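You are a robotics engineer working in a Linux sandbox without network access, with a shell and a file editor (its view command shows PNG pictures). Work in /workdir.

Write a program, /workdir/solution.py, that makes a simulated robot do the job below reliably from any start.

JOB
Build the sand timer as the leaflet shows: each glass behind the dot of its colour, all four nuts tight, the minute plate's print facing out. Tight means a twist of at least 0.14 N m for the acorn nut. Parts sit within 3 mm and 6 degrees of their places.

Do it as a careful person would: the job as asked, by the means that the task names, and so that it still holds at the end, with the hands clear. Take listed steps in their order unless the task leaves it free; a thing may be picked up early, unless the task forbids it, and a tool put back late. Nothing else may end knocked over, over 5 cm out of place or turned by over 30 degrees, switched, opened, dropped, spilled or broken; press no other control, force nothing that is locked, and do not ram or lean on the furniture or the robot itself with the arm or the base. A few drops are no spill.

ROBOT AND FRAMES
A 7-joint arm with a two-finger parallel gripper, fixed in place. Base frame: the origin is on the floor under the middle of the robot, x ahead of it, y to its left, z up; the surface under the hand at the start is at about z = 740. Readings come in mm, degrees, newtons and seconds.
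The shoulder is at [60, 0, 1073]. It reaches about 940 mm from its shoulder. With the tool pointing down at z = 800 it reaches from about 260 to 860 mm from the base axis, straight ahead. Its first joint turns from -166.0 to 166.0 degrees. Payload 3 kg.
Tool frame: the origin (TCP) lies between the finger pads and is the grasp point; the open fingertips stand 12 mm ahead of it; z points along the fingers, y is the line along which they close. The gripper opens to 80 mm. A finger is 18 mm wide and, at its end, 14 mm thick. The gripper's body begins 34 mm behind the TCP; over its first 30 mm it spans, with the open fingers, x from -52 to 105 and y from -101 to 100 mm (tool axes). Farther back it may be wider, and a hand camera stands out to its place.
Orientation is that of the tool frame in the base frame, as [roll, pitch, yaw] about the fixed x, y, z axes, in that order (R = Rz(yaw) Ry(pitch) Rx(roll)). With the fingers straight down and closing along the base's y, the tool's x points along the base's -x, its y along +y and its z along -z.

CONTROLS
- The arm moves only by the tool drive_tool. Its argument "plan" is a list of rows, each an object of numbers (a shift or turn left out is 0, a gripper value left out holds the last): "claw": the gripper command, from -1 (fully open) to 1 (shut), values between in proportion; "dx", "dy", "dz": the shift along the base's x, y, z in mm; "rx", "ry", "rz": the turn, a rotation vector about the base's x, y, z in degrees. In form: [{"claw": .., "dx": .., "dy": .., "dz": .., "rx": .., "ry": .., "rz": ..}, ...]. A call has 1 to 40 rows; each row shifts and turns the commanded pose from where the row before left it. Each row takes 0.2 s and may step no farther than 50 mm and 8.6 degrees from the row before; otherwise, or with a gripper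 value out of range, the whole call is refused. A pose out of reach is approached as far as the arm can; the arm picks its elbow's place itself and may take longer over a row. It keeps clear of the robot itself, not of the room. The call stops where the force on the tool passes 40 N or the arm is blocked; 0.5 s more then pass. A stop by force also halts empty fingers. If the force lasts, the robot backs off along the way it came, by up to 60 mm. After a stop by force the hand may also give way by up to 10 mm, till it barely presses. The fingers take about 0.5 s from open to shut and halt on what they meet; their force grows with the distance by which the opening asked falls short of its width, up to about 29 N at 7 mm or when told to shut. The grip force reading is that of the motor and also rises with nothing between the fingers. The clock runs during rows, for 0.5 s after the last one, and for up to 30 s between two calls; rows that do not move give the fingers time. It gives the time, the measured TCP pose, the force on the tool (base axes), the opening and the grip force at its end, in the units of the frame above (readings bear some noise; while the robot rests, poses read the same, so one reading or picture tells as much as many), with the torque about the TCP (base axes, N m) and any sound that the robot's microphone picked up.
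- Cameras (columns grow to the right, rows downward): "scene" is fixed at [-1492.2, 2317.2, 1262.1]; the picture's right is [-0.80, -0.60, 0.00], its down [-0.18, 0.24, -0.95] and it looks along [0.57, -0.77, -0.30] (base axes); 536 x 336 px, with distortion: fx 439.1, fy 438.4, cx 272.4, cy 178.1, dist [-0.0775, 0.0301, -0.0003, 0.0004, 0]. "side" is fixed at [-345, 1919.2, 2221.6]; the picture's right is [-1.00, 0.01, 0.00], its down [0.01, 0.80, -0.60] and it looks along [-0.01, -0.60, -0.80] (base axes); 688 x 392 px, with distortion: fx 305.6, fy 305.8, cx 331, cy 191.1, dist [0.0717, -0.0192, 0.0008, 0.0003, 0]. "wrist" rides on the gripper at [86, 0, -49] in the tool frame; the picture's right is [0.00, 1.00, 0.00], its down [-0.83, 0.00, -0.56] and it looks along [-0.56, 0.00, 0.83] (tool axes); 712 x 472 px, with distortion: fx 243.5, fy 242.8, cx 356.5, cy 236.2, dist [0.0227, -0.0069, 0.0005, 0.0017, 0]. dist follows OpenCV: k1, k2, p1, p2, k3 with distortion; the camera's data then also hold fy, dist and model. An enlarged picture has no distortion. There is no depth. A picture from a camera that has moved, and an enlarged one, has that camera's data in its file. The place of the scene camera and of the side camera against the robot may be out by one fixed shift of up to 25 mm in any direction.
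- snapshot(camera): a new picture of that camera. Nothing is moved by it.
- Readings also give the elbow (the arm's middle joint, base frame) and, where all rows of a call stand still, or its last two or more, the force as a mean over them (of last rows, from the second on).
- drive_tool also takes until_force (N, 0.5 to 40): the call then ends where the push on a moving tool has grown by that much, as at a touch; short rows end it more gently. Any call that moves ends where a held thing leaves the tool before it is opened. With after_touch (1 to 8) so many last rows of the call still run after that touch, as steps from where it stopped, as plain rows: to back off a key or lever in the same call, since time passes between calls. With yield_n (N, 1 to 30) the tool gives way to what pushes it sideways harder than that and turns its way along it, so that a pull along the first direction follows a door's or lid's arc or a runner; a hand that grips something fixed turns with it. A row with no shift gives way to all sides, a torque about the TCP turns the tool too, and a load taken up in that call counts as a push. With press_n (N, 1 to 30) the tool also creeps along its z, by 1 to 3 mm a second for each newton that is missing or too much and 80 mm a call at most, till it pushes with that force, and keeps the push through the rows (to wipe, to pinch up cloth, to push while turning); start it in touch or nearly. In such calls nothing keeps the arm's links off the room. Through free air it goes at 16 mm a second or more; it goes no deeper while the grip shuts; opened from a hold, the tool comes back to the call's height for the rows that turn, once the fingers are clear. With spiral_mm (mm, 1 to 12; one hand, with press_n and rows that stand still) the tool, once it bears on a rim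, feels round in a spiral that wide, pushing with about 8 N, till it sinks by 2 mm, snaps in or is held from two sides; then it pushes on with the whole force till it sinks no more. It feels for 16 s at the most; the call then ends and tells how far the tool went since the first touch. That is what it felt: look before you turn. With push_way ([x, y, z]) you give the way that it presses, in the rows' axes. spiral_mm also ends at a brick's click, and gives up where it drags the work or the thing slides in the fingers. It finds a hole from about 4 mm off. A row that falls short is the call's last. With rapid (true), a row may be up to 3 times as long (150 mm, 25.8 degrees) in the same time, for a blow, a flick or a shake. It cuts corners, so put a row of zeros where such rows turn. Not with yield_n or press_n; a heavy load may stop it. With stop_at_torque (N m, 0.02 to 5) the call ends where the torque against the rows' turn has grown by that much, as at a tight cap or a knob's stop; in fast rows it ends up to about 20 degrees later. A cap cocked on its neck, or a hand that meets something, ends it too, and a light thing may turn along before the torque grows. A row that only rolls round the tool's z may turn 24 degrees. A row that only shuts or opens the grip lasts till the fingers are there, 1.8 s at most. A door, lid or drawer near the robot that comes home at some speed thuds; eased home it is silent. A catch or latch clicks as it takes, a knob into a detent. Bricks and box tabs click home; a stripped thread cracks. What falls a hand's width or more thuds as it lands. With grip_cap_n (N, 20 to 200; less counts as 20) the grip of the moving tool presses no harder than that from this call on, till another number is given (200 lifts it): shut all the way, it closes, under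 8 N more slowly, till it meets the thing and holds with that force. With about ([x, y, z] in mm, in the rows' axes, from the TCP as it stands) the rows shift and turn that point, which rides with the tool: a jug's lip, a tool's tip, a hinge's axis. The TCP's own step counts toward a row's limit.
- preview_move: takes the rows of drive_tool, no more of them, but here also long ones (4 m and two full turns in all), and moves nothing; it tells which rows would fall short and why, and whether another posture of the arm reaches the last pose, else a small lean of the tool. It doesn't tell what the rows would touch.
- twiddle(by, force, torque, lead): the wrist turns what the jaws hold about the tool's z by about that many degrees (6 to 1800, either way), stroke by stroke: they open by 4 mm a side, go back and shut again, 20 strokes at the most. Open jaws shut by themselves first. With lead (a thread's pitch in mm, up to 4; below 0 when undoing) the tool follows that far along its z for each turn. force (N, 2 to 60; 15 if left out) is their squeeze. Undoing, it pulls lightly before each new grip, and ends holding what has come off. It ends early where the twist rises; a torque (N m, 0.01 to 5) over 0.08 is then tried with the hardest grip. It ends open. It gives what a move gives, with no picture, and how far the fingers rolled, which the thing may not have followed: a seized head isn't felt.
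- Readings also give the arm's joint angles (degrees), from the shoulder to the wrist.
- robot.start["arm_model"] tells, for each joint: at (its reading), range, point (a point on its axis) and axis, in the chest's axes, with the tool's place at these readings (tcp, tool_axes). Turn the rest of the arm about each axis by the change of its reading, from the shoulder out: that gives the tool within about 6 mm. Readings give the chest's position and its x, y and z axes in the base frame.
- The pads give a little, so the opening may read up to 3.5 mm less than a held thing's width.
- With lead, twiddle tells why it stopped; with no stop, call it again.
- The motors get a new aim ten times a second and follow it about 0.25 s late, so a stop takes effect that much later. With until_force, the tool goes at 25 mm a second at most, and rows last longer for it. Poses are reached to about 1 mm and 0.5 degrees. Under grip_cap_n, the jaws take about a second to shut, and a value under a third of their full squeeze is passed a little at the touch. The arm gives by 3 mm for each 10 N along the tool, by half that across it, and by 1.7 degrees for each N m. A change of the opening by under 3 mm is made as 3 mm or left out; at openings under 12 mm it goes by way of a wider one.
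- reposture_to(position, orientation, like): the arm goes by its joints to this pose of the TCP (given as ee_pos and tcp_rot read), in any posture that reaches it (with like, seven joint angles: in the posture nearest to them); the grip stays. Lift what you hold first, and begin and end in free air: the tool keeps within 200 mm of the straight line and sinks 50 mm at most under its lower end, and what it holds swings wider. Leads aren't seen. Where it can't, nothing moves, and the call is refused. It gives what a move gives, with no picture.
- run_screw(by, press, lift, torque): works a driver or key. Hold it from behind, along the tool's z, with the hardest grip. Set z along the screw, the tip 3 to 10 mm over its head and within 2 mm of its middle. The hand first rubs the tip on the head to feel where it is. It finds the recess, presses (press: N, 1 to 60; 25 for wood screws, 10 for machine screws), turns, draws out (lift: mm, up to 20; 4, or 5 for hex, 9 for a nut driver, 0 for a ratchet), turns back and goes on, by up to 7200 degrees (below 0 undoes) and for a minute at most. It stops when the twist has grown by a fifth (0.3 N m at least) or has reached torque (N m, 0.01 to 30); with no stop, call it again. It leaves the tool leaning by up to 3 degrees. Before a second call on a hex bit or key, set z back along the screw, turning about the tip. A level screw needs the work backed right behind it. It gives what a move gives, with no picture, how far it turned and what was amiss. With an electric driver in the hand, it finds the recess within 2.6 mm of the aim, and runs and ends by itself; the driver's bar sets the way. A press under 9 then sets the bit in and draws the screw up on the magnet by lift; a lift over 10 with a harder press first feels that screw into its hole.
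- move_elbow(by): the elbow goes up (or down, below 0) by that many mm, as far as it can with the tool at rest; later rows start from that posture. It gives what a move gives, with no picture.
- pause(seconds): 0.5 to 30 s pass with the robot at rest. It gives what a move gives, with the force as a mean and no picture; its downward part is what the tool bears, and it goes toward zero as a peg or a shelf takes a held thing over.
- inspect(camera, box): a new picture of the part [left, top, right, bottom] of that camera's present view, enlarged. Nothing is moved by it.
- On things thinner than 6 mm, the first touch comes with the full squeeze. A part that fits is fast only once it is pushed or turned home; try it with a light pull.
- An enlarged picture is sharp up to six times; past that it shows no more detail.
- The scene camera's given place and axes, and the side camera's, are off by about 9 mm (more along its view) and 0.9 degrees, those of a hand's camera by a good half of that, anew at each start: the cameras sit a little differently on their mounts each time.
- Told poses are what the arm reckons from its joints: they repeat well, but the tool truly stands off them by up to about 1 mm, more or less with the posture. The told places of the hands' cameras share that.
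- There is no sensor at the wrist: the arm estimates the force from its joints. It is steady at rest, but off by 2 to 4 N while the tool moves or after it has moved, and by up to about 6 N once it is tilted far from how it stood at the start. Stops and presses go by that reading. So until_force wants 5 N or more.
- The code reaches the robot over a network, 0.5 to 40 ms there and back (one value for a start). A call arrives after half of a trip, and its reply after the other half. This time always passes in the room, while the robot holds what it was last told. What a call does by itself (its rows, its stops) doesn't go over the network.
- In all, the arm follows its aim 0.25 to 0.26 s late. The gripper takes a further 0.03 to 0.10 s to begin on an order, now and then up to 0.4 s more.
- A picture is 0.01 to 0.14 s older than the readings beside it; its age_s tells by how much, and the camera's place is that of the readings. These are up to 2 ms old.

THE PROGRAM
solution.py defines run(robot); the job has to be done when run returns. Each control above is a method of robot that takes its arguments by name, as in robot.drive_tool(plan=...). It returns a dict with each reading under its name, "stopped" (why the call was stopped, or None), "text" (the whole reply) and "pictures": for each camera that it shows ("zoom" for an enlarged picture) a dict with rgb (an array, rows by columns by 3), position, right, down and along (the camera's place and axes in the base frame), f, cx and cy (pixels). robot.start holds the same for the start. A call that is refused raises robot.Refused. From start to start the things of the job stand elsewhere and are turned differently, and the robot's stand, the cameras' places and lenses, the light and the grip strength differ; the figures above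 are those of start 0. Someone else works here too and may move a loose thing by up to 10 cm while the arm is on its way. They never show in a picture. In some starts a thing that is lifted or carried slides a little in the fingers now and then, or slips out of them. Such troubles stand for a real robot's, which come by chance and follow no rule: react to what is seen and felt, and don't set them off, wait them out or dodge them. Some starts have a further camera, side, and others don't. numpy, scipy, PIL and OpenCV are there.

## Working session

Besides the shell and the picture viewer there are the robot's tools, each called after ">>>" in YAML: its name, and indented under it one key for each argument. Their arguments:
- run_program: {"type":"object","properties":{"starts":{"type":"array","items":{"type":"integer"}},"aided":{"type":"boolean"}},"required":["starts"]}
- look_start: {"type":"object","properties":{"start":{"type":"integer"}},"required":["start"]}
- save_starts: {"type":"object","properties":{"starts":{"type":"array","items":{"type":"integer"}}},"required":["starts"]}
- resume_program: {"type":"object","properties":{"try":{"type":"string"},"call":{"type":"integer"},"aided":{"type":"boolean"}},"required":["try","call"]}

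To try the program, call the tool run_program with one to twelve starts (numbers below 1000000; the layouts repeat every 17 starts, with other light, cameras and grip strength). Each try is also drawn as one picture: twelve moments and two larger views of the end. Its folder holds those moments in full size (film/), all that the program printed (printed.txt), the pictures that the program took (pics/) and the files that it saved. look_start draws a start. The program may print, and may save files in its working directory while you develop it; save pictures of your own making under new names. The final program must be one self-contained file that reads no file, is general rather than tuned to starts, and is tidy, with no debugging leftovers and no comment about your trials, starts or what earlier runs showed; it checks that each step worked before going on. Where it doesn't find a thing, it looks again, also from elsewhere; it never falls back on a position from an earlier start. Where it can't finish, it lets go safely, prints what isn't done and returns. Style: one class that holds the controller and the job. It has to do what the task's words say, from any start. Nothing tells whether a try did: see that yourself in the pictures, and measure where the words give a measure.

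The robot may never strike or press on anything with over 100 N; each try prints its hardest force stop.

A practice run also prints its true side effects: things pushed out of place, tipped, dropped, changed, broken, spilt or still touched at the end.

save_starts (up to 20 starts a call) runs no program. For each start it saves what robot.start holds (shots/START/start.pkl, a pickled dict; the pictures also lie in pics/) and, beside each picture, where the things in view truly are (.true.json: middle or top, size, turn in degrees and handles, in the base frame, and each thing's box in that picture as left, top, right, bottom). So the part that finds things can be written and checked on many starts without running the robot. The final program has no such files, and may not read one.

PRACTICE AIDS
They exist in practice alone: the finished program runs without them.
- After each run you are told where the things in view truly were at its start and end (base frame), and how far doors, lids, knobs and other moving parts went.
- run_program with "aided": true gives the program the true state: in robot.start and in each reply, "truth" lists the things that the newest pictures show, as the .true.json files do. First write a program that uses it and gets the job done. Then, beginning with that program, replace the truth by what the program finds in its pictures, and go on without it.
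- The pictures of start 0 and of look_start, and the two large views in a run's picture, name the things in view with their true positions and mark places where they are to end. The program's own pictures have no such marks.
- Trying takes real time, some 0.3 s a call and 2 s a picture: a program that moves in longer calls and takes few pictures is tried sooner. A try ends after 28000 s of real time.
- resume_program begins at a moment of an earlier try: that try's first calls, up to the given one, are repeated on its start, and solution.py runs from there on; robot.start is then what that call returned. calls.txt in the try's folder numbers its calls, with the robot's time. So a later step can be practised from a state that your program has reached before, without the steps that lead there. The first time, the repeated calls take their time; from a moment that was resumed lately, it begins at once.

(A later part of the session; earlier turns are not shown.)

```bash
cd /workdir; cat src/g_arm.py src/h_plan.py
```

```text
# ---------------------------------------------------------------- the arm

DOWN = np.diag([-1.0, 1.0, -1.0, 1.0])


def read_arm(start):
    """The arm's kinematic model, moved into the base frame."""
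    model = start["arm_model"]
    chest = shift(*start["chest position"])
    chest[:3, :3] = np.transpose(start["chest axes"])
    axes = unit(np.array(model["axis"]) @ chest[:3, :3].T)
    tool = shift(*model["tcp"])
    tool[:3, :3] = Rotation.from_matrix(np.transpose(model["tool_axes"])).as_matrix()
    return SimpleNamespace(at=np.array(model["at"]), limits=np.array(model["range"]).T, axes=axes,
                           crosses=np.array([np.cross(np.eye(3), axis) for axis in axes]),
                           points=apply(chest, model["point"]), tool=chest @ tool)


def forward(arm, joints):
    """For rows of joint angles: the tool's poses, and each joint's axis and a point on it."""
    angles = np.radians(joints - arm.at)[..., None, None]
    turns = np.eye(3) + np.sin(angles) * arm.crosses + (1 - np.cos(angles)) * (arm.crosses @ arm.crosses)
    links = np.tile(np.eye(4), joints.shape + (1, 1))
    links[..., :3, :3] = turns
    links[..., :3, 3] = arm.points - (turns @ arm.points[..., None])[..., 0]
    for i in range(1, 7):
        links[:, i] = links[:, i - 1] @ links[:, i]
    axes = (links[..., :3, :3] @ arm.axes[..., None])[..., 0]
    points = (links[..., :3, :3] @ arm.points[..., None])[..., 0] + links[..., :3, 3]
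    return links[:, 6] @ arm.tool, axes, points


def solve_arm(arm, poses, joints, rounds, upright=0.0):
    """Joint angles that reach the poses, found from a guess, and whether each does so within the joints' ranges.

    With upright above zero the elbow is drawn to stand over the line from the shoulder to the wrist.
    """
    joints = np.array(joints, float)
    for _ in range(rounds):
        tool, axes, points = forward(arm, joints)
        rotation = Rotation.from_matrix(poses[:, :3, :3] @ tool[:, :3, :3].transpose(0, 2, 1)).as_rotvec()
        error = np.c_[(poses[:, :3, 3] - tool[:, :3, 3]) / 400, rotation]
        slopes = np.concatenate([np.cross(axes, tool[:, None, :3, 3] - points) / 400, axes], 2)
        damping = (1e-4 + 0.05 * (error ** 2).sum(1))[:, None, None] * np.eye(6)
        solver = slopes @ np.linalg.inv(slopes.transpose(0, 2, 1) @ slopes + damping)
        pull = -upright * np.radians(joints) * [0, 0, 1, 0, 0.1, 0, 0]
        error -= (pull[:, None] @ slopes)[:, 0]
        joints += np.clip(np.degrees(pull + (solver @ error[..., None])[..., 0]), -25, 25)
        joints[:, 3] = np.maximum(joints[:, 3], 31)
    tool = forward(arm, joints)[0]
    reached = (np.abs(tool - poses)[:, :3].reshape(-1, 12) < np.tile([0.01, 0.01, 0.01, 1.0], 3)).all(1)
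    return joints, reached & ((joints > arm.limits[0] + 2) & (joints < arm.limits[1] - 2)).all(1)


def postures(arm, poses):
    """The usual posture, elbow up, for each of some tool poses, and whether it is in reach."""
    poses = np.asarray(poses)
    joints = np.tile([0.0, 25, 0, 105, 0, 50, 0], (len(poses), 1))
    joints[:, 0] = heading((poses[:, :3, 3] - 200 * poses[:, :3, 2] - arm.points[0]).T)
    tool = forward(arm, joints)[0]
    relative = tool[:, :3, :3].transpose(0, 2, 1) @ poses[:, :3, :3]
    joints[:, 6] = np.degrees(np.arctan2(relative[:, 1, 0] - relative[:, 0, 1], relative[:, 0, 0] + relative[:, 1, 1]))
    joints = solve_arm(arm, poses, joints, 16, upright=0.5)[0]
    middle = arm.limits[:, 6].mean()
    joints[:, 6] = (joints[:, 6] - middle + 180) % 360 - 180 + middle
    return solve_arm(arm, poses, joints, 6)



# ---------------------------------------------------------------- planning

WIDTHS = {"seat": 30, "glass": 20, "cap": 27, "spindle": 18, "top": 50, "nut": 22, "plate": 3}
# How high over its foot the fingertips take a standing part, and how far from its foot they take a lying one.
TIPS = {"seat": 11, "glass": 82, "cap": 7, "spindle": 82, "top": 1.5, "nut": 2, "plate": 20}
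GRIP_POINTS = {"seat": 12, "glass": 88, "cap": 9, "spindle": 89, "nut": 9.5}
PAD = 3.3
CARRY_HEIGHT, GATE_HEIGHT, GATE_RADII = 50, 300.0, (400.0, 560.0)
YAWS = range(0, 360, 10)


def grid(xs, ys, z, spacing=6):
    return corners(*(np.linspace(*ends, 2 + int(np.ptp(ends) / spacing)) for ends in (xs, ys)), (z,))


def cloud(kind):
    """Points that cover a part's surface."""
    if kind == "plate":
        return np.vstack([grid((-65, 65), (-1.5, 1.5), z) for z in (16, 32)])
    if kind == "top":
        return np.vstack([grid(*np.c_[solid.min(0), solid.max(0)][:2], 12) for solid in SOLIDS[kind]])
    levels = np.linspace(HEIGHTS[kind], 0, 2 + int(HEIGHTS[kind] / 8))
    return np.vstack([circle_edge(0, 0, level, max(2, *(r for r, z in PROFILES[kind] if z >= level - 2)), 6)[:, :3]
                      for level in levels])


CLOUDS = {kind: cloud(kind) for kind in WIDTHS}
BASE_CLOUD = np.vstack([grid((-105, 105), (-70, 46), DECK, 8)]
                       + [circle_edge(x, y, z, 2.9)[::2, :3] for x, y in RODS for z in np.arange(ROD_TIP, DECK, -10)])
LEAFLET_CLOUD = apply(turn(x=90 - LEAFLET_LEAN), grid((-LEAFLET_WIDTH / 2, LEAFLET_WIDTH / 2), (0, LEAFLET_LENGTH + 6), 2, 12))
PEG_CLOUD = corners((-3, 3), (-3, 3), (12, 22, 32, 42))


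def pointing(yaw, tilt=0.0):
    """The tool's turn with the camera's side toward a heading; a tilt above zero leans the hand away from that side."""
    return turn(z=yaw + 180) @ DOWN @ turn(y=tilt)


def pinch(tips, yaw, tilt):
    """The tool's pose with the pads' middle over the origin and the fingertips at a height."""
    reach = 8.9 * np.cos(np.radians(tilt)) + 9.2 * abs(np.sin(np.radians(tilt)))
    return shift(z=tips + reach) @ pointing(yaw, tilt) @ shift(z=-PAD)


def opening(kind):
    return WIDTHS[kind] + (20 if kind in ("top", "plate") else 14)


def grasps(part):
    """Groups of tool poses that take a part, the plainest first; within a group it sits alike in the fingers."""
    kind, pose, tips = part.kind, part.pose, TIPS[part.kind]
    if kind == "plate":
        return [[pose @ turn(z=end) @ shift(z=5) @ turn(x=side * roll) @ shift(x=-59) @ pinch(tips - 5, 0, tilt)]
                for roll in (0, 5, 9, 13) for tilt in (25, 15, 35) for end in (0, 180) for side in (-1, 1)[:2 if roll else 1]]
    if kind == "top":
        return [[pose @ turn(z=end) @ shift(x=x) @ pinch(tips, 0, tilt) for end in (0, 180)]
                for x in (0, -15, 15, -28, 28) for tilt in (0, 15, -15, 30)]
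    if is_upright(part):
        high = 16 if kind == "cap" else max(tips, 8)
        stances = [(tips, tilt) for tilt in (0, -10, 10, 20, -20, 30, 40, 50)] + [(high, 55)]
        return [[pose @ pinch(tips, yaw, tilt) for yaw in range(0, 360, 10 if tilt < 30 else 5)] for tips, tilt in stances]
    if pose[2, 2] < -0.9:
        head = pose @ shift(z=HEIGHTS[kind]) @ turn(x=180)
        return [[head @ pinch(max(1.5, HEIGHTS[kind] - 19), yaw, tilt) for yaw in YAWS] for tilt in (50, 0, 25)]
    point, floor = apply(pose, [0, 0, GRIP_POINTS[kind]]), foot_of(kind, pose)
    below, tips = shift(*point[:2], floor) @ turn(z=heading(pose[:3, 2])), max(1.3, point[2] - floor - 11)
    return [[below @ pinch(tips, yaw, tilt)] for yaw, tilt in ((180, 50), (0, -25), (180, 0), (0, 0), (180, 25))]


def snatches(part):
    """Tool poses, each a group of its own, that take a fallen part by its middle at any angle, just to move it."""
    tall, middle, floor = HEIGHTS[part.kind] > 50, middle_of(part), foot_of(part.kind, part.pose)
    below, tips = shift(*middle[:2], floor) @ turn(z=heading(part.pose[:3, 2])), max(1.3, middle[2] - floor - 11)
    skews = (0, 22, -22, 45, -45) if tall else (90, -90, 68, -68, 45, -45, 22, -22)
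    return [[below @ pinch(tips, side + skew, tilt)] for skew in skews for side in (0, 180)
            for tilt in ((0, 25, -25) if tall else (0, 25, -25, 50))]


def hold_of(part, tool):
    """A part's pose in the tool's frame once the pads have centred it and, as far as they can, squared it."""
    local = inverse(tool) @ part.pose
    if HEIGHTS[part.kind] < 50 and abs(local[1, 2]) > 0.3:
        return shift(y=-apply(local, [0, 0, HEIGHTS[part.kind] / 2])[1]) @ local
    along = ([0, 0, PAD] - local[:3, 3]) @ local[:3, 2]
    x, _, z = apply(local, [0, 0, along])
    reverse = part.kind == "plate" and local[1, 1] < 0
    return shift(x, 0, z) @ turn(y=heading(local[[2, 0], 2])) @ turn(z=180 * reverse) @ shift(z=-along)


def held_end(hold):
    """The end by which the plate is held: 1 or -1 along its x."""
    return np.sign(inverse(hold)[0, 3])


def wall_room(scene, points):
    """How far points lie inside the walls."""
    return np.min([points[..., :2] @ normal - offset for normal, offset in scene.walls], axis=0)


def room(scene, poses, solids):
    """For each tool pose, how far some convex solids that ride with the tool keep from the scene's points and walls."""
    vertices = np.vstack(solids)
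    span = np.linalg.norm(vertices, axis=1).max() + 30
    near = scene.points[((scene.points > poses[:, :3, 3].min(0) - span) & (scene.points < poses[:, :3, 3].max(0) + span)).all(1)]
    planes = [np.unique(ConvexHull(solid).equations.round(3), axis=0) for solid in solids]
    result = []
    for pose in poses:
        local = (near - pose[:3, 3]) @ pose[:3, :3]
        local = local[((local > vertices.min(0) - 30) & (local < vertices.max(0) + 30)).all(1)]
        gaps = [(local @ faces[:, :3].T + faces[:, 3]).max(1).min(initial=30) for faces in planes]
        result.append(min(*gaps, wall_room(scene, apply(pose, vertices)).min()))
    return np.array(result)


def lowest(scene, poses, solids):
    """For each tool pose, how far some solids that ride with the tool keep above the table."""
    return (poses[:, 2, :3] @ np.vstack(solids).T).min(1) + poses[:, 2, 3] - scene.table


def comfort(arm, scene, poses, gap):
    """How roomy and easy each tool pose is; minus infinity where it is blocked or out of reach."""
    poses = np.asarray(poses)
    joints, reached = postures(arm, poses)
    reached &= (np.abs(joints - arm.limits[:, None]) > 3.5 + scene.spare).all((0, 2)) & (lowest(scene, poses, fingers(gap)) > 0)
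    merits = np.full(len(poses), -np.inf)
    if reached.any():
        poses, joints = poses[reached], joints[reached]
        elbow, wrist = forward(arm, joints)[2][:, [3, 5]].transpose(1, 0, 2)
        links = [np.minimum(np.minimum(wall_room(scene, middle), middle[:, 2] - scene.table), scene.tree.query(middle)[0]) - 65
                 for middle in (wrist, wrist + 100 * unit(elbow - wrist))]
        body = np.min([room(scene, poses, BODY), lowest(scene, poses, BODY), *links], axis=0)
        tips = room(scene, poses, fingers(gap))
        strain = 0.3 * np.maximum(0, 55 - joints[:, 3]) + 0.01 * np.abs(joints[:, 6] - arm.limits[:, 6].mean())
        merit = 5 * np.log(np.clip(body, 1, 20) * np.clip(tips, 1, 10) / 200) - strain
        merits[reached] = np.where((body > 1 + scene.spare) & (tips > scene.spare), merit, -np.inf)
    return merits


def between(start, goal, spacing):
    step = difference(start, goal)
    return [nudge(start, step * share) for share in np.linspace(0, 1, 2 + int(np.linalg.norm(step[:3]) / spacing))]


def gate_of(arm, table, pose):
    """The pose, high up and near the robot, from which the arm may swing freely."""
    outward = pose[:2, 3] - arm.points[0, :2]
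    place = arm.points[0, :2] + unit(outward) * np.clip(np.linalg.norm(outward), *GATE_RADII)
    return shift(*place - pose[:2, 3], table + GATE_HEIGHT - pose[2, 3]) @ pose


def route(arm, scene, poses, gap, load):
    """The best way from a gate to one of some tool poses, straight down at the end, with a load as solids."""
    poses = np.reshape(poses, (-1, 4, 4))
    merits = comfort(arm, scene, poses, gap) if len(poses) else np.zeros(0)
    for index in np.argsort(-merits)[:min(8, np.isfinite(merits).sum())]:
        pose, gate = poses[index], gate_of(arm, scene.table, poses[index])
        foot = lowest(scene, pose[None], fingers(gap) + [load])[0]
        for lift in dict.fromkeys(max(45, height - foot) for height in (175, 140, 105, 70)):
            lifted = shift(z=lift) @ pose
            across = between(lifted, gate, 30)
            merit = comfort(arm, scene, between(pose, lifted, 20) + across, gap).min()
            if np.isfinite(merit) and room(scene, np.array(across), [load]).min() > 4.5 + scene.spare:
                return SimpleNamespace(pose=pose, lifted=lifted, gate=gate, merit=merit)
    return None


def low_path(arm, scene, joints, start, goal, gap, load):
    """Tool poses that bring a load straight from one pose to another, as low as it safely can go; None if that is blocked."""
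    change = postures(arm, [goal])[0][0] - joints
    shares = np.linspace(0, 1, 2 + int(max(np.linalg.norm((goal - start)[:2, 3]) / 25, np.abs(change).max() / 7)))[:, None]
    poses = forward(arm, joints + shares * change)[0]
    poses[:, :3, 3] = start[:3, 3] + shares * (goal - start)[:3, 3]
    poses[0], poses[-1] = start, goal
    feet, needs = lowest(scene, poses, fingers(gap) + [load]), np.full(len(poses), np.inf)
    unwalled = SimpleNamespace(points=scene.points, walls=[(np.zeros(2), -np.inf)])
    for height in range(CARRY_HEIGHT, 240, 15):
        rest = np.flatnonzero(np.isinf(needs))
        if len(rest):
            raised = np.array([shift(z=height - feet[i]) @ poses[i] for i in rest])
            clear = (room(unwalled, raised, BODY + fingers(gap) + [load]) > 12) & np.isfinite(comfort(arm, scene, raised, gap))
            needs[rest[clear]] = height
    if np.isinf(needs).any():
        return None
    needs = np.maximum(needs, np.maximum(np.r_[feet[0], needs[:-1]], np.r_[needs[1:], feet[-1]]))
    heights = np.minimum(np.maximum.accumulate(needs), np.maximum.accumulate(needs[::-1])[::-1])
    path = [shift(z=rise) @ pose for rise, pose in zip(heights - feet, poses)]
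    passed = np.array([pose for pair in zip(path, path[1:]) for pose in between(*pair, 12)])
    return path + [goal] if np.isfinite(comfort(arm, scene, passed, gap)).all() and room(scene, passed, [load]).min() > 4.5 else None


def load_of(kind, hold):
    """The corners of the box round a held part, in the tool's frame."""
    vertices = np.vstack(SOLIDS[kind])
    return apply(hold, corners(*np.c_[vertices.min(0), vertices.max(0)]))


def route_to(arm, scene, kind, hold, goals):
    """The best way to bring a held part to one of some poses."""
    return route(arm, scene, [goal @ inverse(hold) for goal in goals], WIDTHS[kind] + 10, load_of(kind, hold))


def transfer(arm, scene, part, groups, gap, goals):
    """The best way to one of some grasps of a part from which it can be brought to a pose that goals gives for its hold."""
    best = None
    for rank, group in enumerate(groups):
        cost, hold = 6 * rank / len(groups), hold_of(part, group[0])
        if best and best.merit > -4 - cost:
            break
        taking = route(arm, scene, group, gap, load_of(part.kind, hold))
        putting = taking and route_to(arm, scene, part.kind, hold, goals(hold))
        if putting:
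            taking.part, taking.gap, taking.merit = part, gap, taking.merit + putting.merit - cost
            best = taking if not best or taking.merit > best.merit else best
    return best


def free_spots(arm, scene, radius):
    """Places on the table, within easy reach and clear for some radius, that have the most room round them."""
    places = np.array([arm.points[0] * [1, 1, 0] + apply(turn(z=a), [r, 0, scene.table])
                       for r in range(380, 700, 30) for a in range(-120, 121, 4)])
    places = places[scene.area[tuple(np.round((places[:, :2] - MAP[:2, 2]) / CELL).astype(int).T[::-1])]]
    low, high = (KDTree(scene.points[scene.points[:, 2] > scene.table + z, :2]).query(places[:, :2])[0] for z in (0, 45))
    scores = np.minimum(low, radius + 50) + np.minimum(np.minimum(high, wall_room(scene, places)), 200) / 3
    found = []
    for index in np.argsort(-scores):
        if len(found) < 5 and low[index] > radius and all(np.linalg.norm(places[index] - other) > 90 for other in found):
            found.append(places[index])
    return found


def standing_rests(arm, scene, kind):
    """Lists of poses in which to leave a part on the table: upright, and then leaning so that it stands up."""
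    spots = [] if kind == "plate" else free_spots(arm, scene, 115 if kind == "top" else 45)
    return [[resting(kind, spot, yaw, side) for spot in spots for yaw in range(0, 360, 30) for side in {-lean, lean}]
            for lean in ((0, 15, 28, 39) if kind in ("seat", "cap", "nut") else (0,))]


def lying_rests(arm, scene, kind):
    """Lists of poses in which to leave a part lying on the table, first those in which it is easy to stand up."""
    spots = free_spots(arm, scene, 45 + HEIGHTS[kind] / 4) if kind in GRIP_POINTS else []
    if not spots:
        return []
    poses = [resting(kind, spot, yaw, lean) for spot in spots for yaw in range(0, 360, 20) for lean in (-90, 90)]
    merits = comfort(arm, scene, [grasps(SimpleNamespace(kind=kind, pose=pose))[0][0] for pose in poses], opening(kind))
    return [[pose for pose, merit in zip(poses, merits) if merit > merits.max() - 3],
            [resting(kind, spot, yaw, lean) for spot in spots for yaw in range(0, 360, 30) for lean in (-105, 105)]]


def push_poses(end, x):
    """Tool poses on the base with the outside of a wide open finger in the slot's line at x, facing the middle."""
    stances = (90, 20), (90, 30), (90, 14), (-90, -20), (-90, -14)
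    return np.array([shift(x + end * 54.2, SLOT_Y) @ pinch(37, yaw, tilt) for yaw, tilt in stances])


def come_to_rest(kind, pose):
    """The pose in which a part settles, upright or lying, from where it is let go."""
    spot = [*apply(pose, [0, 0, HEIGHTS[kind] / 2])[:2], foot_of(kind, pose)]
    if pose[2, 2] > 0.7:
        return resting(kind, spot, heading(pose[:3, 0]), 0)
    return resting(kind, spot, heading(pose[:3, 2]), 90)
```

```bash
cd /workdir; sed -n 1,360p src/i_job.py
```

```text
# ---------------------------------------------------------------- the job

TABLE = 740.0
NUT_TORQUE, NUT_PITCH, NUT_START = 0.2, 1.0, 5.3
# The leaflet's steps: the kind of part, its colour, its foot's place on the base, and how far it slides in.
STEPS = ([("seat", "wood", (x, 0, 14), 8) for x in POCKETS]
         + [("glass", None, (x, 0, 19.5), 14.5) for x in POCKETS]
         + [("cap", "steel", (x, 0, 102.5), 12) for x in POCKETS]
         + [("spindle", "wood", (x, y, DECK), ROD_TIP - DECK) for x, y in RODS]
         + [("top", "walnut", (0, 0, TOP_SEAT), ROD_TIP - TOP_SEAT)]
         + [("nut", "yellow", (x, y, TOP_SEAT + 11.7), 1.5) for x, y in RODS]
         + [("plate", "ivory", (0, SLOT_Y, DECK - SLOT_DEPTH), SLOT_DEPTH + 1)])
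# The path of the plate's leading corner: how far beside the slot, and how high over the deck.
WEAVE = (4, 1.5), (4, -1), (-4, -2), (4, -3), (-3, -4), (2, -5), (-2, -6), (1.5, -6.8), (-1.5, -7.5), (0, -8)
TRIAL_OFFSETS = (0, 0), (0, 0), (1.2, 0), (-1.2, 0), (0, 1.2), (0, -1.2), (1, 1), (-1, -1), (1, -1), (-1, 1)
TILES = [(x, y, x + 360, y + 240) for x in (0, 352) for y in (0, 232)]


def camera_pose(picture):
    pose = shift(*picture["position"])
    pose[:3, :3] = Rotation.from_matrix(np.c_[picture["right"], picture["down"], picture["along"]]).as_matrix()
    return pose


def rows_between(start, goal, step):
    change = difference(start, goal)
    count = int(np.ceil(max(np.linalg.norm(change[:3]) / step, np.linalg.norm(change[3:]) / 8, 1e-6)))
    return [dict(zip(("dx", "dy", "dz", "rx", "ry", "rz"), (change / count).tolist()))] * count


class TimerBuilder:
    """Controls the arm and its camera, keeps track of the table, and works through the leaflet.

    A step that goes wrong raises RuntimeError; the hand then backs out and the job goes on from what is known.
    """

    def __init__(self, robot):
        self.robot, self.arm = robot, read_arm(robot.start)
        self.read(robot.start)
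        self.aim, self.exit_height = self.tool, None
        picture = robot.start["pictures"]["wrist"]
        self.focal, self.centre = picture["f"], np.array([picture["cx"], picture["cy"]])
        self.size, self.tint = np.array(picture["rgb"].shape[1::-1]), table_tint(picture["rgb"])
        self.mount, self.correction = inverse(self.tool) @ camera_pose(picture), np.eye(4)
        self.table, self.bearing = TABLE, None
        self.base = self.leaflet = self.held = self.walls = self.area = self.fixtures = None
        self.surveyed, self.loose, self.pegs = False, [], []
        self.steps = [SimpleNamespace(kind=kind, colour=colour, pose=shift(*place), entry=entry,
                                      placed=False, tight=False, done=False) for kind, colour, place, entry in STEPS]

    # -------- moving

    def read(self, reading):
        self.reading, self.gap = reading, reading["finger_gap"]
        self.tool = shift(*reading["ee_pos"])
        self.tool[:3, :3] = Rotation.from_euler("xyz", reading["tcp_rot"], degrees=True).as_matrix()

    def command(self, control, goal, **arguments):
        """Runs a control that is to end at a goal, and tells whether it got there."""
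        self.read(control(**arguments))
        self.aim = self.tool if self.reading["stopped"] or goal is None else goal
        if self.held and self.gap < 1:
            kind, self.held, self.surveyed = self.held.kind, None, False
            raise RuntimeError(f"the {kind} has slipped out of the fingers")
        return not self.reading["stopped"]

    def drive(self, rows, goal, **options):
        for first in range(0, len(rows), 40):
            if not self.command(self.robot.drive_tool, goal, plan=rows[first:first + 40], **options):
                return False
        return True

    def move(self, *goals, step=45, gap=None):
        """Goes through free air to each goal in turn, in straight lines."""
        rows = [] if gap is None else [{"claw": 1 - gap / 40}]
        for start, goal in zip((self.aim,) + goals, goals):
            rows += rows_between(start, goal, step) + [{"dx": 0}]
        if not self.drive(rows, goals[-1]):
            raise RuntimeError(f"a move was stopped: {self.reading['stopped']}")

    def feel(self, goal, step=1.5, force=6):
        """Goes toward a goal till the tool touches something, and tells whether it did."""
        return not self.drive(rows_between(self.aim, goal, step), goal, until_force=force)

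    def grip(self, gap):
        self.drive([{"claw": 1 - gap / 40}], self.aim)

    def fly(self, goal, splits=2):
        """Swings the arm from one high pose to another."""
        joints = postures(self.arm, [goal])[0][0]
        turns = Rotation.from_matrix(goal[:3, :3]).as_euler("xyz", degrees=True)
        try:
            if not self.command(self.robot.reposture_to, goal, position=goal[:3, 3].tolist(),
                                orientation=turns.tolist(), like=joints.tolist()):
                raise RuntimeError(f"a swing was stopped: {self.reading['stopped']}")
        except self.robot.Refused:
            if not splits:
                raise
            halfway = forward(self.arm, (joints[None] + self.reading["joint angles"]) / 2)[0][0]
            self.fly(gate_of(self.arm, self.table, halfway), splits - 1)
            self.fly(goal, splits - 1)

    def enter(self, way, gap=None):
        """Goes by a way's gate to the pose straight over its end."""
        self.leave()
        self.fly(way.gate)
        self.exit_height = way.lifted[2, 3]
        self.move(way.lifted, gap=gap)

    def carry(self, way, goal):
        """Brings the held part to a pose over a way's end: low and straight, or by the gates where that is blocked."""
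        path = None
        if self.exit_height is not None:
            path = low_path(self.arm, self.scene(), np.array(self.reading["joint angles"]), self.aim, goal,
                            self.gap, load_of(self.held.kind, self.held.hold))
        if path:
            self.move(path[0])
            self.exit_height = max(self.exit_height, way.lifted[2, 3])
            if not self.drive([row for pair in zip(path, path[1:]) for row in rows_between(*pair, 40)], goal):
                raise RuntimeError(f"a move was stopped: {self.reading['stopped']}")
            self.exit_height = way.lifted[2, 3]
        else:
            self.enter(way)
            self.move(goal)

    def leave(self):
        """Backs straight up out of the work, and on to its gate."""
        if self.exit_height is not None:
            lifted = shift(z=max(0, self.exit_height - self.aim[2, 3])) @ self.aim
            self.move(lifted, gate_of(self.arm, self.table, lifted))
            self.exit_height = None

    # -------- looking

    def view(self, boxes):
        pictures = [self.robot.inspect(camera="wrist", box=[int(v) for v in box])["pictures"]["zoom"] for box in boxes]
        rgb, focal, centre = stitch(pictures)
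        view = SimpleNamespace(rgb=np.nan_to_num(rgb).round().astype(np.uint8), hidden=np.isnan(rgb[..., 0]), focal=focal,
                               centre=centre, pose=camera_pose(pictures[0]) @ self.correction, table=self.tint)
        hide_hand(view, self.tool, self.gap, 6 if self.base is None else 1)
        return view

    def look(self, points, margin):
        """An enlarged view of some points and what lies within a margin of them."""
        camera = SimpleNamespace(pose=self.tool @ self.mount @ self.correction, focal=self.focal, centre=self.centre)
        pixels = np.clip(project(camera, points[:, None] + margin * np.r_[np.eye(3), -np.eye(3)])[0].reshape(-1, 2), 0, self.size)
        half = np.clip((np.ptp(pixels, axis=0) / self.size).max(), 1 / 6, 1) * self.size / 2
        middle = np.clip((pixels.min(0) + pixels.max(0)) / 2, half, self.size - half)
        return self.view([(*middle - half, *middle + half)])

    def hide_held(self, view):
        if self.held:
            hide(view, [apply(self.tool @ self.held.hold, solid) for solid in SOLIDS[self.held.kind]])
        return view

    def tour(self, stations, look):
        """What look gives at each of some high tool poses that is in reach."""
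        self.leave()
        views = []
        for station, reached in zip(stations, postures(self.arm, stations)[1]):
            if reached:
                self.fly(station)
                self.move(station)
                views.append(look())
        return views

    def panorama(self, near, far):
        """Views of the table from stations at some angles to its middle, near the robot and far from it."""
        stations = ([turn(z=self.bearing + a) @ shift(420, 0, self.table + 310) @ pointing(180) for a in near]
                    + [turn(z=self.bearing + a) @ shift(660, 0, self.table + 260) @ pointing(0, 30) for a in far])
        return self.tour(stations, lambda: self.view(TILES))

    def face_table(self):
        """Finds the heading in which the table lies."""
        views = [self.view([(0, 0, *self.size)])]
        for _ in range(2):
            places = cell_points(np.argwhere(seen_through(views, self.table))[:, ::-1])
            places = places[np.linalg.norm(places, axis=1) < 560]
            self.bearing = heading(unit(places).mean(0) if len(places) else self.tool[:2, 3])
            views += self.panorama([0], [])

    def calibrate_on_base(self, views):
        """Finds the base, and by it how the camera truly sits on the hand; the views are set right to suit."""
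        base, colours = find_base(views, self.table)
        if base is None:
            raise RuntimeError("the base was not found")
        stations = [shift(*base[:2, 3], self.table + z) @ pointing(heading(base[:3, 3]) + yaw, tilt) @ shift(x=back)
                    for yaw, tilt, z, back in ((0, 25, 260, 0), (75, 10, 200, 20), (180, 0, 250, 70), (250, 15, 210, 10))]
        close = self.tour(stations, lambda: self.look(apply(base, BASE_CLOUD[BASE_CLOUD[:, 2] == DECK]), 8))
        correction, base, misfit = calibrate(close + crop(views, base[:3, 3] + [0, 0, 50], 135, 6), base)
        if misfit > 2:
            raise RuntimeError("the views of the base do not agree")
        self.correction, self.base, self.table = correction, base, base[2, 3]
        for view in views:
            view.pose = view.pose @ correction
        for step, colour in zip([step for step in self.steps if step.kind == "glass"], colours):
            step.colour = colour

    def survey(self):
        """Looks over the whole table for the parts still wanted, and again from elsewhere if some are missing."""
        self.grip(0)
        if self.bearing is None:
            self.face_table()
        play = np.random.uniform(-6, 6) if self.area is not None else 0
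        views = self.panorama(np.array([-30, 0, 30]) + play, np.array([27, 0, -24]) + play)
        if self.base is None:
            self.calibrate_on_base(views)
        else:
            self.find_base_again(views)
        if not self.take_stock(views):
            self.take_stock(views + self.panorama([-15, 15], [40, 13, -12]))
        self.surveyed = True

    def take_stock(self, views):
        """Maps the table from some views, and tells whether all parts were found."""
        bare = seen_through(views, self.table + 3)
        outline = find_table(bare)
        self.walls, self.area = find_walls(outline), morph(cells_within(outline), cv2.MORPH_ERODE, 15)
        leaflet = find_leaflet(views, self.table, self.area & ~bare)
        self.leaflet = self.leaflet if leaflet is None else leaflet
        if self.leaflet is not None:
            self.area &= ~cells_within(apply(self.leaflet, corners((-215, 215), (-3, 300), (0,))))
        area = self.area & ~cells_within(apply(self.base, BASE_CLOUD))
        wanted = [(step.kind, step.colour) for step in self.steps if not step.placed]
        self.loose = find_parts(views, self.table, area, wanted)
        self.pegs += [apply(part.pose, PEG_CLOUD) for part in self.loose
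                      if part.kind == "spindle" and is_upright(part) and part.pose[2, 3] > self.table + 4]
        self.fixtures = find_fixtures(area & ~bare, self.loose, self.table)
        return len(self.loose) == len(wanted) and self.leaflet is not None

    def fit_base(self, views, guess, reach):
        """The base's pose within reach of a guess, and its match."""
        edges, guess = timer_edges([step for step in self.steps if step.placed]), shift(z=self.table - guess[2, 3]) @ guess
        guesses = [search(views, edges, guess @ turn(z=a), grid_shifts(reach, 1.5), 1.5) for a in (0, -2, 2, -4, 4)]
        pose = max(guesses, key=lambda entry: entry[1])[0]
        pose = refine(views, edges, pose, np.eye(6)[[0, 1, 2, 5]], (2, 1.5, 1, 0.6, 0.4, 0.4))
        return pose, match(views, edges, pose, 0.5)

    def find_base_again(self, views):
        for guess in (self.base, None):
            guess = find_base(views, self.table)[0] if guess is None else guess
            if guess is not None:
                pose, score = self.fit_base(crop(views, guess[:3, 3], 135), guess, 12)
                if score > 0.55:
                    self.base = pose
                    return
        raise RuntimeError("the base was not found again")

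    def sight_base(self, reach):
        """Sets the base's pose right from where the hand is."""
        shapes = [BASE_CLOUD[BASE_CLOUD[:, 2] == DECK]] + [apply(step.pose, CLOUDS["top"]) for step in self.steps
                                                           if step.placed and step.kind == "top"]
        view = self.hide_held(self.look(apply(self.base, np.vstack(shapes)), reach))
        pose, score = self.fit_base([view], self.base, reach)
        if score < 0.5:
            self.surveyed = False
            raise RuntimeError("the base is not where it was")
        self.base = pose

    def sight_rod(self, step):
        """Sets the base's place right by the end of the rod that a nut is to go on."""
        rod = self.base @ shift(*step.pose[:2, 3])
        views = [self.hide_held(self.look(apply(rod, [[0, 0, ROD_TIP]]), 12))]
        pose = refine(views, tip_edges, search(views, tip_edges, rod, grid_shifts(1.2, 0.2), 0.2)[0], LEVEL[:2], (0.3, 0.2))
        if match(views, tip_edges, pose, 0.2) > 0.6:
            self.base = pose @ inverse(rod) @ self.base

    def sight(self, part, reach):
        """Sets a loose part's pose right from where the hand is, and tells whether it is turned as was thought."""
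        found = relocate(self.look(apply(part.pose, CLOUDS[part.kind]), reach + 8), part, reach, self.table)
        if found.score < 0.5:
            self.surveyed = False
            raise RuntimeError(f"the {part.kind} is not where it was")
        turned = np.linalg.norm(difference(part.pose, found.pose)[3:])
        part.pose = found.pose
        return turned < 15

    def sight_held(self):
        """Sets right how the held part sits in the fingers."""
        part = self.held
        view = self.look(apply(self.tool @ part.hold, CLOUDS[part.kind]), 10)
        part.hold = inverse(self.tool) @ locate_held(view, part.kind, self.tool, part.hold)

    def sight_edge(self):
        """How far the held plate's free end is seen to be turned aside in the fingers."""
        pose = self.tool @ self.held.hold @ shift(-20 * held_end(self.held.hold), 0, HEIGHTS["plate"])
        return bright_strip(self.look(pose[None, :3, 3], 12), pose)

    def sight_fitted(self, step):
        """How far a part is seen to sit from its place on the base, from where the hand is; None if it isn't there."""
        place = self.base @ step.pose
        shifts = grid_shifts(4, 1, np.eye(3)) + [0, 0, 3] if step.kind == "nut" else np.zeros((1, 3))
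        return locate_fitted(self.look(apply(place, CLOUDS[step.kind]), 10), step.kind, place, shifts)

    def sight_plate(self):
        """Looks at the timer's front, to see how the plate sits in its slot."""
        scene = self.scene()
        stations = ([self.base @ shift(0, SLOT_Y - ahead, 175) @ pointing(yaw) for yaw in range(-150, -29, 30)] for ahead in (60, 25, -10))
        way = next(filter(None, (route(self.arm, scene, poses, 80, FINGER[0]) for poses in stations)), None)
        if not way:
            raise RuntimeError("the timer's front can't be looked at")
        self.enter(way, 80)
        self.sight_base(12)
        return locate_in_slot(self.look(apply(self.base, corners((-125, 125), (SLOT_Y,), (DECK, 60))), 5), self.base)

    # -------- planning

    def scene(self, without=(), timer=True):
        """What the hand has to keep clear of; a plan made with the hand empty keeps some room to spare."""
        clouds = [self.fixtures, *self.pegs] + [apply(part.pose, CLOUDS[part.kind]) for part in self.loose
                                                if all(part is not other for other in without)]
        if self.leaflet is not None:
            clouds.append(apply(self.leaflet, LEAFLET_CLOUD))
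        if timer:
            clouds.append(apply(self.base, BASE_CLOUD))
            clouds += [apply(self.base @ step.pose, CLOUDS[step.kind]) for step in self.steps[:-1] if step.placed]
        points = np.vstack(clouds)
        return SimpleNamespace(points=points, tree=KDTree(points), walls=self.walls, table=self.table, area=self.area,
                               spare=0.0 if self.held else 1.5)

    def due(self):
        """The steps that the leaflet allows next."""
        left = [step for step in self.steps if not step.done]
        return [step for step in left if step.kind == left[0].kind]

    def steps_for(self, part):
        return [step for step in self.due() if (step.kind, step.colour) == (part.kind, part.colour)]

    def goals(self, part, hold):
        """The poses on the base to which a part may be brought next, given how it is held."""
        steps = self.steps_for(part)
        if part.kind == "plate":
            end = held_end(hold)
            poses = [plate_in_slot(end, out) for out in (36, 44, 50) if steps and self.push_way(end, out)]
            return [self.base @ pose @ turn(y=-0.7 * end) for pose in poses]
        if hold[2, 2] > -0.85:
            return []
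        if part.kind == "nut":
            squared = (np.abs(apply(hold, [[0, 0, 0], [0, 0, 28]]) - [[0, 0, 14], [0, 0, -14]]) < [2, 2, 3.5]).all()
            return [self.base @ shift(z=NUT_START) @ step.pose @ turn(z=a) for step in steps for a in YAWS if squared]
        return [self.base @ step.pose @ turn(z=a) for step in steps for a in ((0, 180) if part.kind == "top" else YAWS)]

    def push_way(self, end, out):
        """The way to where a finger can push the plate home from so far out."""
        scene = self.scene()
        homes, starts = (self.base @ push_poses(end, end * x) for x in (SLOT_END - 3, SLOT_END + out + 8))
        merits = comfort(self.arm, scene, homes, 80)
        return route(self.arm, scene, starts[merits > merits.max() - 4], 80, FINGER[0])

    def plan_fitting(self, part, without=()):
        return transfer(self.arm, self.scene([part, *without]), part, grasps(part), opening(part.kind),
                        lambda hold: self.goals(part, hold))

    def plan_moving(self, part, without=()):
        """A way to take a part so that it can be left upright on a free spot, or at least where it is easier to stand up."""
        scene, gap = self.scene([part, *without]), opening(part.kind)
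        options = [(grasps(part), gap, poses) for poses in standing_rests(self.arm, scene, part.kind)]
        if not is_upright(part):
```

```bash
cd /workdir; sed -n 361,720p src/i_job.py
```

```text
            for groups, gap in (grasps(part), gap), (snatches(part), 80 if HEIGHTS[part.kind] > 50 else 50):
                options += [(groups, gap, poses) for poses in lying_rests(self.arm, scene, part.kind)]
        plans = (transfer(self.arm, scene, part, groups, gap, lambda hold: poses) for groups, gap, poses in options)
        return next(filter(None, plans), None)

    def wanted(self):
        return sorted(filter(self.steps_for, self.loose), key=lambda part: np.linalg.norm(part.pose[:2, 3]))

    def plan_next(self, without=()):
        """A way to take a part that is due: for its place on the base, or else for a spot from where it can go there."""
        plans = [self.plan_fitting(part, without) for part in self.wanted() if is_upright(part)]
        if any(plans):
            return max(filter(None, plans), key=lambda plan: plan.merit)
        for part in self.wanted():
            spots = free_spots(self.arm, self.scene([part, *without]), 45) if part.kind != "plate" else []
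            if spots and self.plan_fitting(SimpleNamespace(**{**vars(part), "pose": shift(*spots[0])}), [part, *without]):
                plan = self.plan_moving(part, without)
                if plan:
                    return plan
        return None

    def plan_clearing(self):
        """A way to take a loose part that blocks the next step."""
        places = [self.base[:3, 3]] + [part.pose[:3, 3] for part in self.wanted()]
        others = [part for part in self.loose if part.kind != "plate" and not self.steps_for(part)]
        others.sort(key=lambda part: np.linalg.norm(places - part.pose[:3, 3], axis=1).min())
        if others and self.plan_next(others):
            needed = list(others)
            for part in reversed(others):
                fewer = [other for other in needed if other is not part]
                needed = fewer if self.plan_next(fewer) else needed
            return next(filter(None, map(self.plan_moving, needed)), None)
        return None

    def plan_shifting(self):
        """The least shift of the timer over the table that makes good room for the next step."""
        start, scene, best = self.base, self.scene(timer=False), (-np.inf, None)
        body = [corners((-105, 105), (-70, 46), (0, 160))]
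        least = min(10, room(scene, start[None], body)[0] - 1)
        for distance in (30, 48, 70, 100, 140):
            if best[0] > -16 - 0.1 * distance:
                break
            for a in range(0, 360, 30):
                goal = shift(*apply(turn(z=a), [distance, 0, 0])) @ start
                if room(scene, np.array(between(start, goal, 12)), body).min() > least:
                    self.base = goal
                    plan = self.carrying_way(start) and self.plan_next()
                    self.base = start
                    if plan and plan.merit - 0.1 * distance > best[0]:
                        best = plan.merit - 0.1 * distance, goal
        return best[1]

    def carrying_way(self, other):
        """The way to a grip on the top's waist that the arm can keep while the timer shifts to another pose."""
        grips = np.array([pose for group in grasps(SimpleNamespace(kind="top", pose=shift(z=TOP_SEAT)))[:3] for pose in group])
        grips = grips[postures(self.arm, other @ grips)[1]]
        return route(self.arm, self.scene(), self.base @ grips, opening("top"), FINGER[0])

    # -------- handling

    def take(self, way):
        """Picks a loose part up, looking at it twice on the way down."""
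        part = way.part
        grasp = inverse(part.pose) @ way.pose
        if part.kind == "top":
            # Once held, the top hides the base.
            self.visit_top(self.carrying_way(self.base))
        self.enter(way, way.gap)
        if not self.sight(part, 12):
            return
        self.move(shift(z=22) @ part.pose @ grasp)
        if not self.sight(part, 4):
            return
        self.move(shift(z=14) @ part.pose @ grasp, step=10)
        if self.feel(part.pose @ grasp, 3, 7) and self.tool[2, 3] > (part.pose @ grasp)[2, 3] + 2.5:
            self.surveyed = False
            raise RuntimeError(f"the hand met something over the {part.kind}")
        self.grip(0)
        if not 0.5 * WIDTHS[part.kind] < self.gap < (WIDTHS[part.kind] + 1.5 if is_upright(part) else way.gap - 8):
            self.grip(way.gap)
            self.surveyed = False
            raise RuntimeError(f"the fingers missed the {part.kind}")
        way.pose = self.aim
        part.hold, part.way, self.held = hold_of(part, self.tool), way, part
        self.loose = [other for other in self.loose if other is not part]
        self.move(shift(z=45 if part.kind == "spindle" else 20) @ self.aim, step=12)

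    def release(self):
        part, self.held = self.held, None
        self.grip(max(WIDTHS[part.kind] + 10, self.gap + 8))
        self.move(shift(z=30) @ self.aim, step=15)

    def set_down(self):
        """Leaves the held part on a free spot, upright if the hold allows, or else where it was taken from."""
        part, scene = self.held, self.scene()
        self.sight_held()
        rests = standing_rests(self.arm, scene, part.kind) + lying_rests(self.arm, scene, part.kind)
        ways = (route_to(self.arm, scene, part.kind, part.hold, poses) for poses in rests)
        way = next(filter(None, ways), part.way)
        self.carry(way, shift(z=25) @ way.pose)
        if not self.feel(shift(z=5) @ way.pose, 4):
            self.feel(shift(z=-4) @ way.pose)
        if self.tool[2, 3] > way.pose[2, 3] + 9 and way is not part.way:
            self.fixtures = np.vstack([self.fixtures, apply(self.tool @ part.hold, CLOUDS[part.kind])])
            raise RuntimeError(f"the {part.kind} met something over its spot")
        part.pose = come_to_rest(part.kind, self.tool @ part.hold)
        self.release()
        self.loose.append(part)
        self.surveyed &= way is not part.way

    def install(self, way):
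        """Brings the held part into its place, and lets go only once it has gone in."""
        part = self.held
        goal = inverse(self.base) @ way.pose @ part.hold
        step = min(self.steps_for(part), key=lambda step: np.linalg.norm(step.pose[:3, 3] - goal[:3, 3]))
        self.carry(way, way.lifted)
        if part.kind != "top":
            self.sight_base(12)
        self.sight_held()
        for x, y in TRIAL_OFFSETS:
            self.move(shift(z=step.entry + 10) @ self.placing(goal))
            if part.kind == "nut":
                self.sight_rod(step)
            elif part.kind != "top":
                self.sight_base(3)
            self.sight_held()
            target = self.placing(goal @ shift(x, y))
            if (self.lower_plate if part.kind == "plate" else self.lower)(step, target):
                break
            self.move(shift(z=target[2, 3] + step.entry + 10 - self.aim[2, 3]) @ self.aim, step=10)
        else:
            self.surveyed = False
            raise RuntimeError(f"the {part.kind} does not go in")
        step.placed, step.way = True, way
        if part.kind == "nut":
            self.held = None
            self.screw(step)
        else:
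            self.release()
        if part.kind != "plate":
            self.confirm(step)

    def placing(self, goal):
        """The tool's pose that puts the held part at a pose on the base, provided that the hand has room there."""
        target = self.base @ goal @ inverse(self.held.hold)
        if not np.isfinite(comfort(self.arm, self.scene(), [target], self.gap)[0]) or not self.goals(self.held, self.held.hold):
            raise RuntimeError(f"the {self.held.kind} can no longer go in this way")
        return target

    def hover(self, target, height, lead):
        """Brings a point of the held part truly over where it is to be with the tool at a target, and returns the aim."""
        self.move(shift(z=height + 1) @ target, step=4)
        lag = (apply(self.aim @ self.held.hold, lead) - apply(self.tool @ self.held.hold, lead))[:2]
        self.move(shift(*lag, height) @ target)
        return shift(*lag) @ target

    def lower(self, step, target):
        """Lowers the held part by touch, and tells whether it has come to rest as deep as it should."""
        target = self.hover(target, step.entry + 3, [0, 0, 0])
        if step.kind == "spindle" and not self.feel(shift(z=step.entry - 8) @ target):
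            self.feel(shift(z=8) @ target, 5, 8)
        self.sink(target)
        for radius in (2, 2.7):
            if step.kind != "spindle" and self.tool[2, 3] > target[2, 3] + 2.5:
                # Stirred under a light push, a part that has caught on a rim slips off it.
                middle = shift(z=self.tool[2, 3] - target[2, 3] - 1.5) @ target
                self.move(*(shift(*apply(turn(z=a), [radius, 0, 0])) @ middle for a in range(0, 361, 45)), middle, step=1.1)
                self.sink(target)
        # A spindle that binds far down its rod slides the rest of the way once it is let go.
        return -2.5 < self.tool[2, 3] - target[2, 3] < (60 if step.kind == "spindle" else 2.5)

    def sink(self, target):
        """Feels down to a target, and again after each touch for as long as that gains depth."""
        height = np.inf
        while target[2, 3] + 2.5 < self.tool[2, 3] < height - 1.5:
            height = self.tool[2, 3]
            self.feel(shift(z=-5) @ target)

    def lower_plate(self, step, target):
        """Weaves the plate's leading corner across the slot as it sinks, and tells whether it has gone in."""
        part, end = self.held, held_end(self.held.hold)
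        corner = [-65 * end, 0, 0]
        target = self.hover(target, step.entry + 3, corner)
        rise = self.table + DECK - apply(target @ part.hold, corner)[2]
        self.move(*(shift(*side * self.base[:2, 1], rise + z) @ target for side, z in WEAVE), step=0.7)
        # The slot holds the plate back when the hand turns.
        straight, before = self.aim, self.sight_edge()
        self.move(nudge(straight, [0, 0, 0, 0, 0, -3 * end]))
        caught = self.sight_edge() < before - 1.3
        self.move(straight)
        if not caught:
            # The deck has swung it up in the fingers.
            pads, pitch = shift(z=PAD), np.degrees(WEAVE[-1][1] / 124)
            part.hold = pads @ turn(*-end * pitch * part.hold[:3, 1]) @ inverse(pads) @ part.hold
        return caught

    def screw(self, step):
        """Turns the nut between the fingers down till the twist has twice risen to what is asked."""
        stops = 0
        for by in (360, 1800, 1080, 720, 720):
            self.command(self.robot.twiddle, None, by=by, force=15, torque=NUT_TORQUE, lead=NUT_PITCH)
            reason = self.reading["stopped"] or ""
            stops = stops + 1 if "torque asked" in reason or "too hard" in reason else 0
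            offset = self.sight_fitted(step) if self.gap > WIDTHS["nut"] else None
            if stops == 2 or offset is None:
                break
            self.base = shift(*offset[:2]) @ self.base
            self.move(self.nut_grip(step, offset[2]), step=3)
        step.tight = stops == 2
        self.grip(opening("nut"))
        self.move(shift(z=35) @ self.aim, step=15)

    def nut_grip(self, step, rise):
        """The tool's pose, turned as it is, round a nut that stands so high over its place."""
        return shift(*apply(self.base @ step.pose, [0, 0, max(rise, 0)])) @ pinch(TIPS["nut"], heading(self.aim[:3, 0]), 0)

    def confirm(self, step):
        """Counts a step as done if its part is seen in place and tight, and as yet to begin if the part is not there."""
        self.sight_base(12)
        offset = self.sight_fitted(step)
        step.placed = offset is not None and np.linalg.norm(offset[:2 if step.kind == "nut" else 3]) < 3
        if not step.placed:
            self.surveyed = False
            raise RuntimeError(f"the {step.kind} is not seen in its place")
        step.rise = offset[2]
        step.done = step.kind != "nut" or step.tight and step.rise < 1.5

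    def finish(self, step):
        """Goes back to a part that is on the base, to check it and bring it fully home."""
        if step.kind == "plate":
            self.push_plate(step)
            return
        self.enter(step.way, opening(step.kind))
        self.confirm(step)
        if not step.done:
            grip = self.nut_grip(step, step.rise)
            self.move(shift(z=20) @ grip)
            self.feel(grip, 3, 7)
            self.screw(step)
            self.confirm(step)

    def push_plate(self, step):
        """Unless the plate is seen home and upright, slides it along the slot with a finger and draws it upright."""
        seen = self.sight_plate()
        if seen.score < 0.5:
            step.placed = self.surveyed = False
            raise RuntimeError("the plate is not seen in its slot")
        step.done = seen.end == 0 and abs(seen.sway) < 1.5
        if step.done:
            return
        ways = {end: self.push_way(end, seen.out) for end in ([seen.end] if seen.end else [-1, 1])}
        end = max(ways, key=lambda end: ways[end].merit if ways[end] else -np.inf)
        way = ways[end]
        if not way:
            raise RuntimeError("there is no room to push the plate home")
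        self.enter(way, 80)
        self.move(shift(z=30) @ way.pose)
        if self.feel(way.pose, 3, 7):
            raise RuntimeError("the hand met something beside the plate")
        self.feel(shift(*-end * (seen.out + 11) * self.base[:2, 0]) @ way.pose, 2, 6)
        if not seen.end:
            self.move(shift(*-seen.sway * self.base[:2, 1]) @ self.aim, step=1)
        self.move(shift(*end * 12 * self.base[:2, 0]) @ self.aim, step=4)

    def visit_top(self, way):
        """Brings the open hand over the top's place on the timer, and sights the base from there."""
        if not way:
            raise RuntimeError("there is no room over the timer")
        self.enter(way, opening("top"))
        self.sight_base(12)

    def shift_timer(self, goal):
        """Takes the timer by its top's waist and moves it, barely lifted, to another pose on the table."""
        way = self.carrying_way(goal)
        grasp = inverse(self.base) @ way.pose
        self.visit_top(way)
        self.move(shift(z=16) @ self.base @ grasp)
        self.feel(self.base @ grasp, 3, 7)
        self.grip(0)
        try:
            if abs(self.gap - WIDTHS["top"]) > 3:
                raise RuntimeError("the fingers missed the timer's top")
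            self.move(shift(z=5) @ self.aim, shift(z=5) @ goal @ grasp, goal @ grasp, step=6)
        finally:
            self.base = shift(*(self.tool @ inverse(grasp))[:2, 3] - self.base[:2, 3]) @ self.base
            self.grip(opening("top"))
        self.move(shift(z=45) @ self.aim)
        self.sight_base(12)

    # -------- the job

    def advance(self):
        """Does the one thing that brings the job on from its present state."""
        if not self.held:
            self.leave()
        unfinished = [step for step in self.steps if step.placed and not step.done]
        if self.held:
            goals = self.goals(self.held, self.held.hold) if self.surveyed else []
            way = route_to(self.arm, self.scene(), self.held.kind, self.held.hold, goals)
            if way:
                self.install(way)
            else:
                self.set_down()
        elif not self.surveyed:
            self.survey()
        elif unfinished:
            self.finish(unfinished[0])
        elif not self.wanted():
            self.surveyed = False
            raise RuntimeError(f"no {self.due()[0].kind} was found")
        else:
            plan = self.plan_next() or self.plan_clearing()
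            goal = self.plan_shifting() if not plan and self.due()[0].kind in ("nut", "plate") else None
            if plan:
                self.take(plan)
            elif goal is not None:
                self.shift_timer(goal)
            else:
                self.surveyed = False
                raise RuntimeError(f"there is no way to fit a {self.due()[0].kind}")

    def withdraw(self):
        """Sets down whatever is still held, and takes the hand clear."""
        self.leave()
        if self.held:
            self.set_down()
            self.leave()

    def attempt(self, action):
        """Does something, and tells whether it went without trouble."""
        try:
            action()
        except (RuntimeError, self.robot.Refused) as trouble:
            print(f"Trouble: {trouble}")
            return False
        return True

    def run(self):
        moves = troubles = 0
        while self.due() and moves < 24 and troubles < 7:
            done = sum(step.done for step in self.steps)
            troubles += not self.attempt(self.advance)
            moves += 1
            if sum(step.done for step in self.steps) > done:
                moves = troubles = 0
        for _ in range(3):
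            if self.attempt(self.withdraw):
                break
        left = [step.kind for step in self.steps if not step.done]
        print(f"Not done: {', '.join(left)}." if left else "The sand timer is built.")


def run(robot):
    TimerBuilder(robot).run()
```

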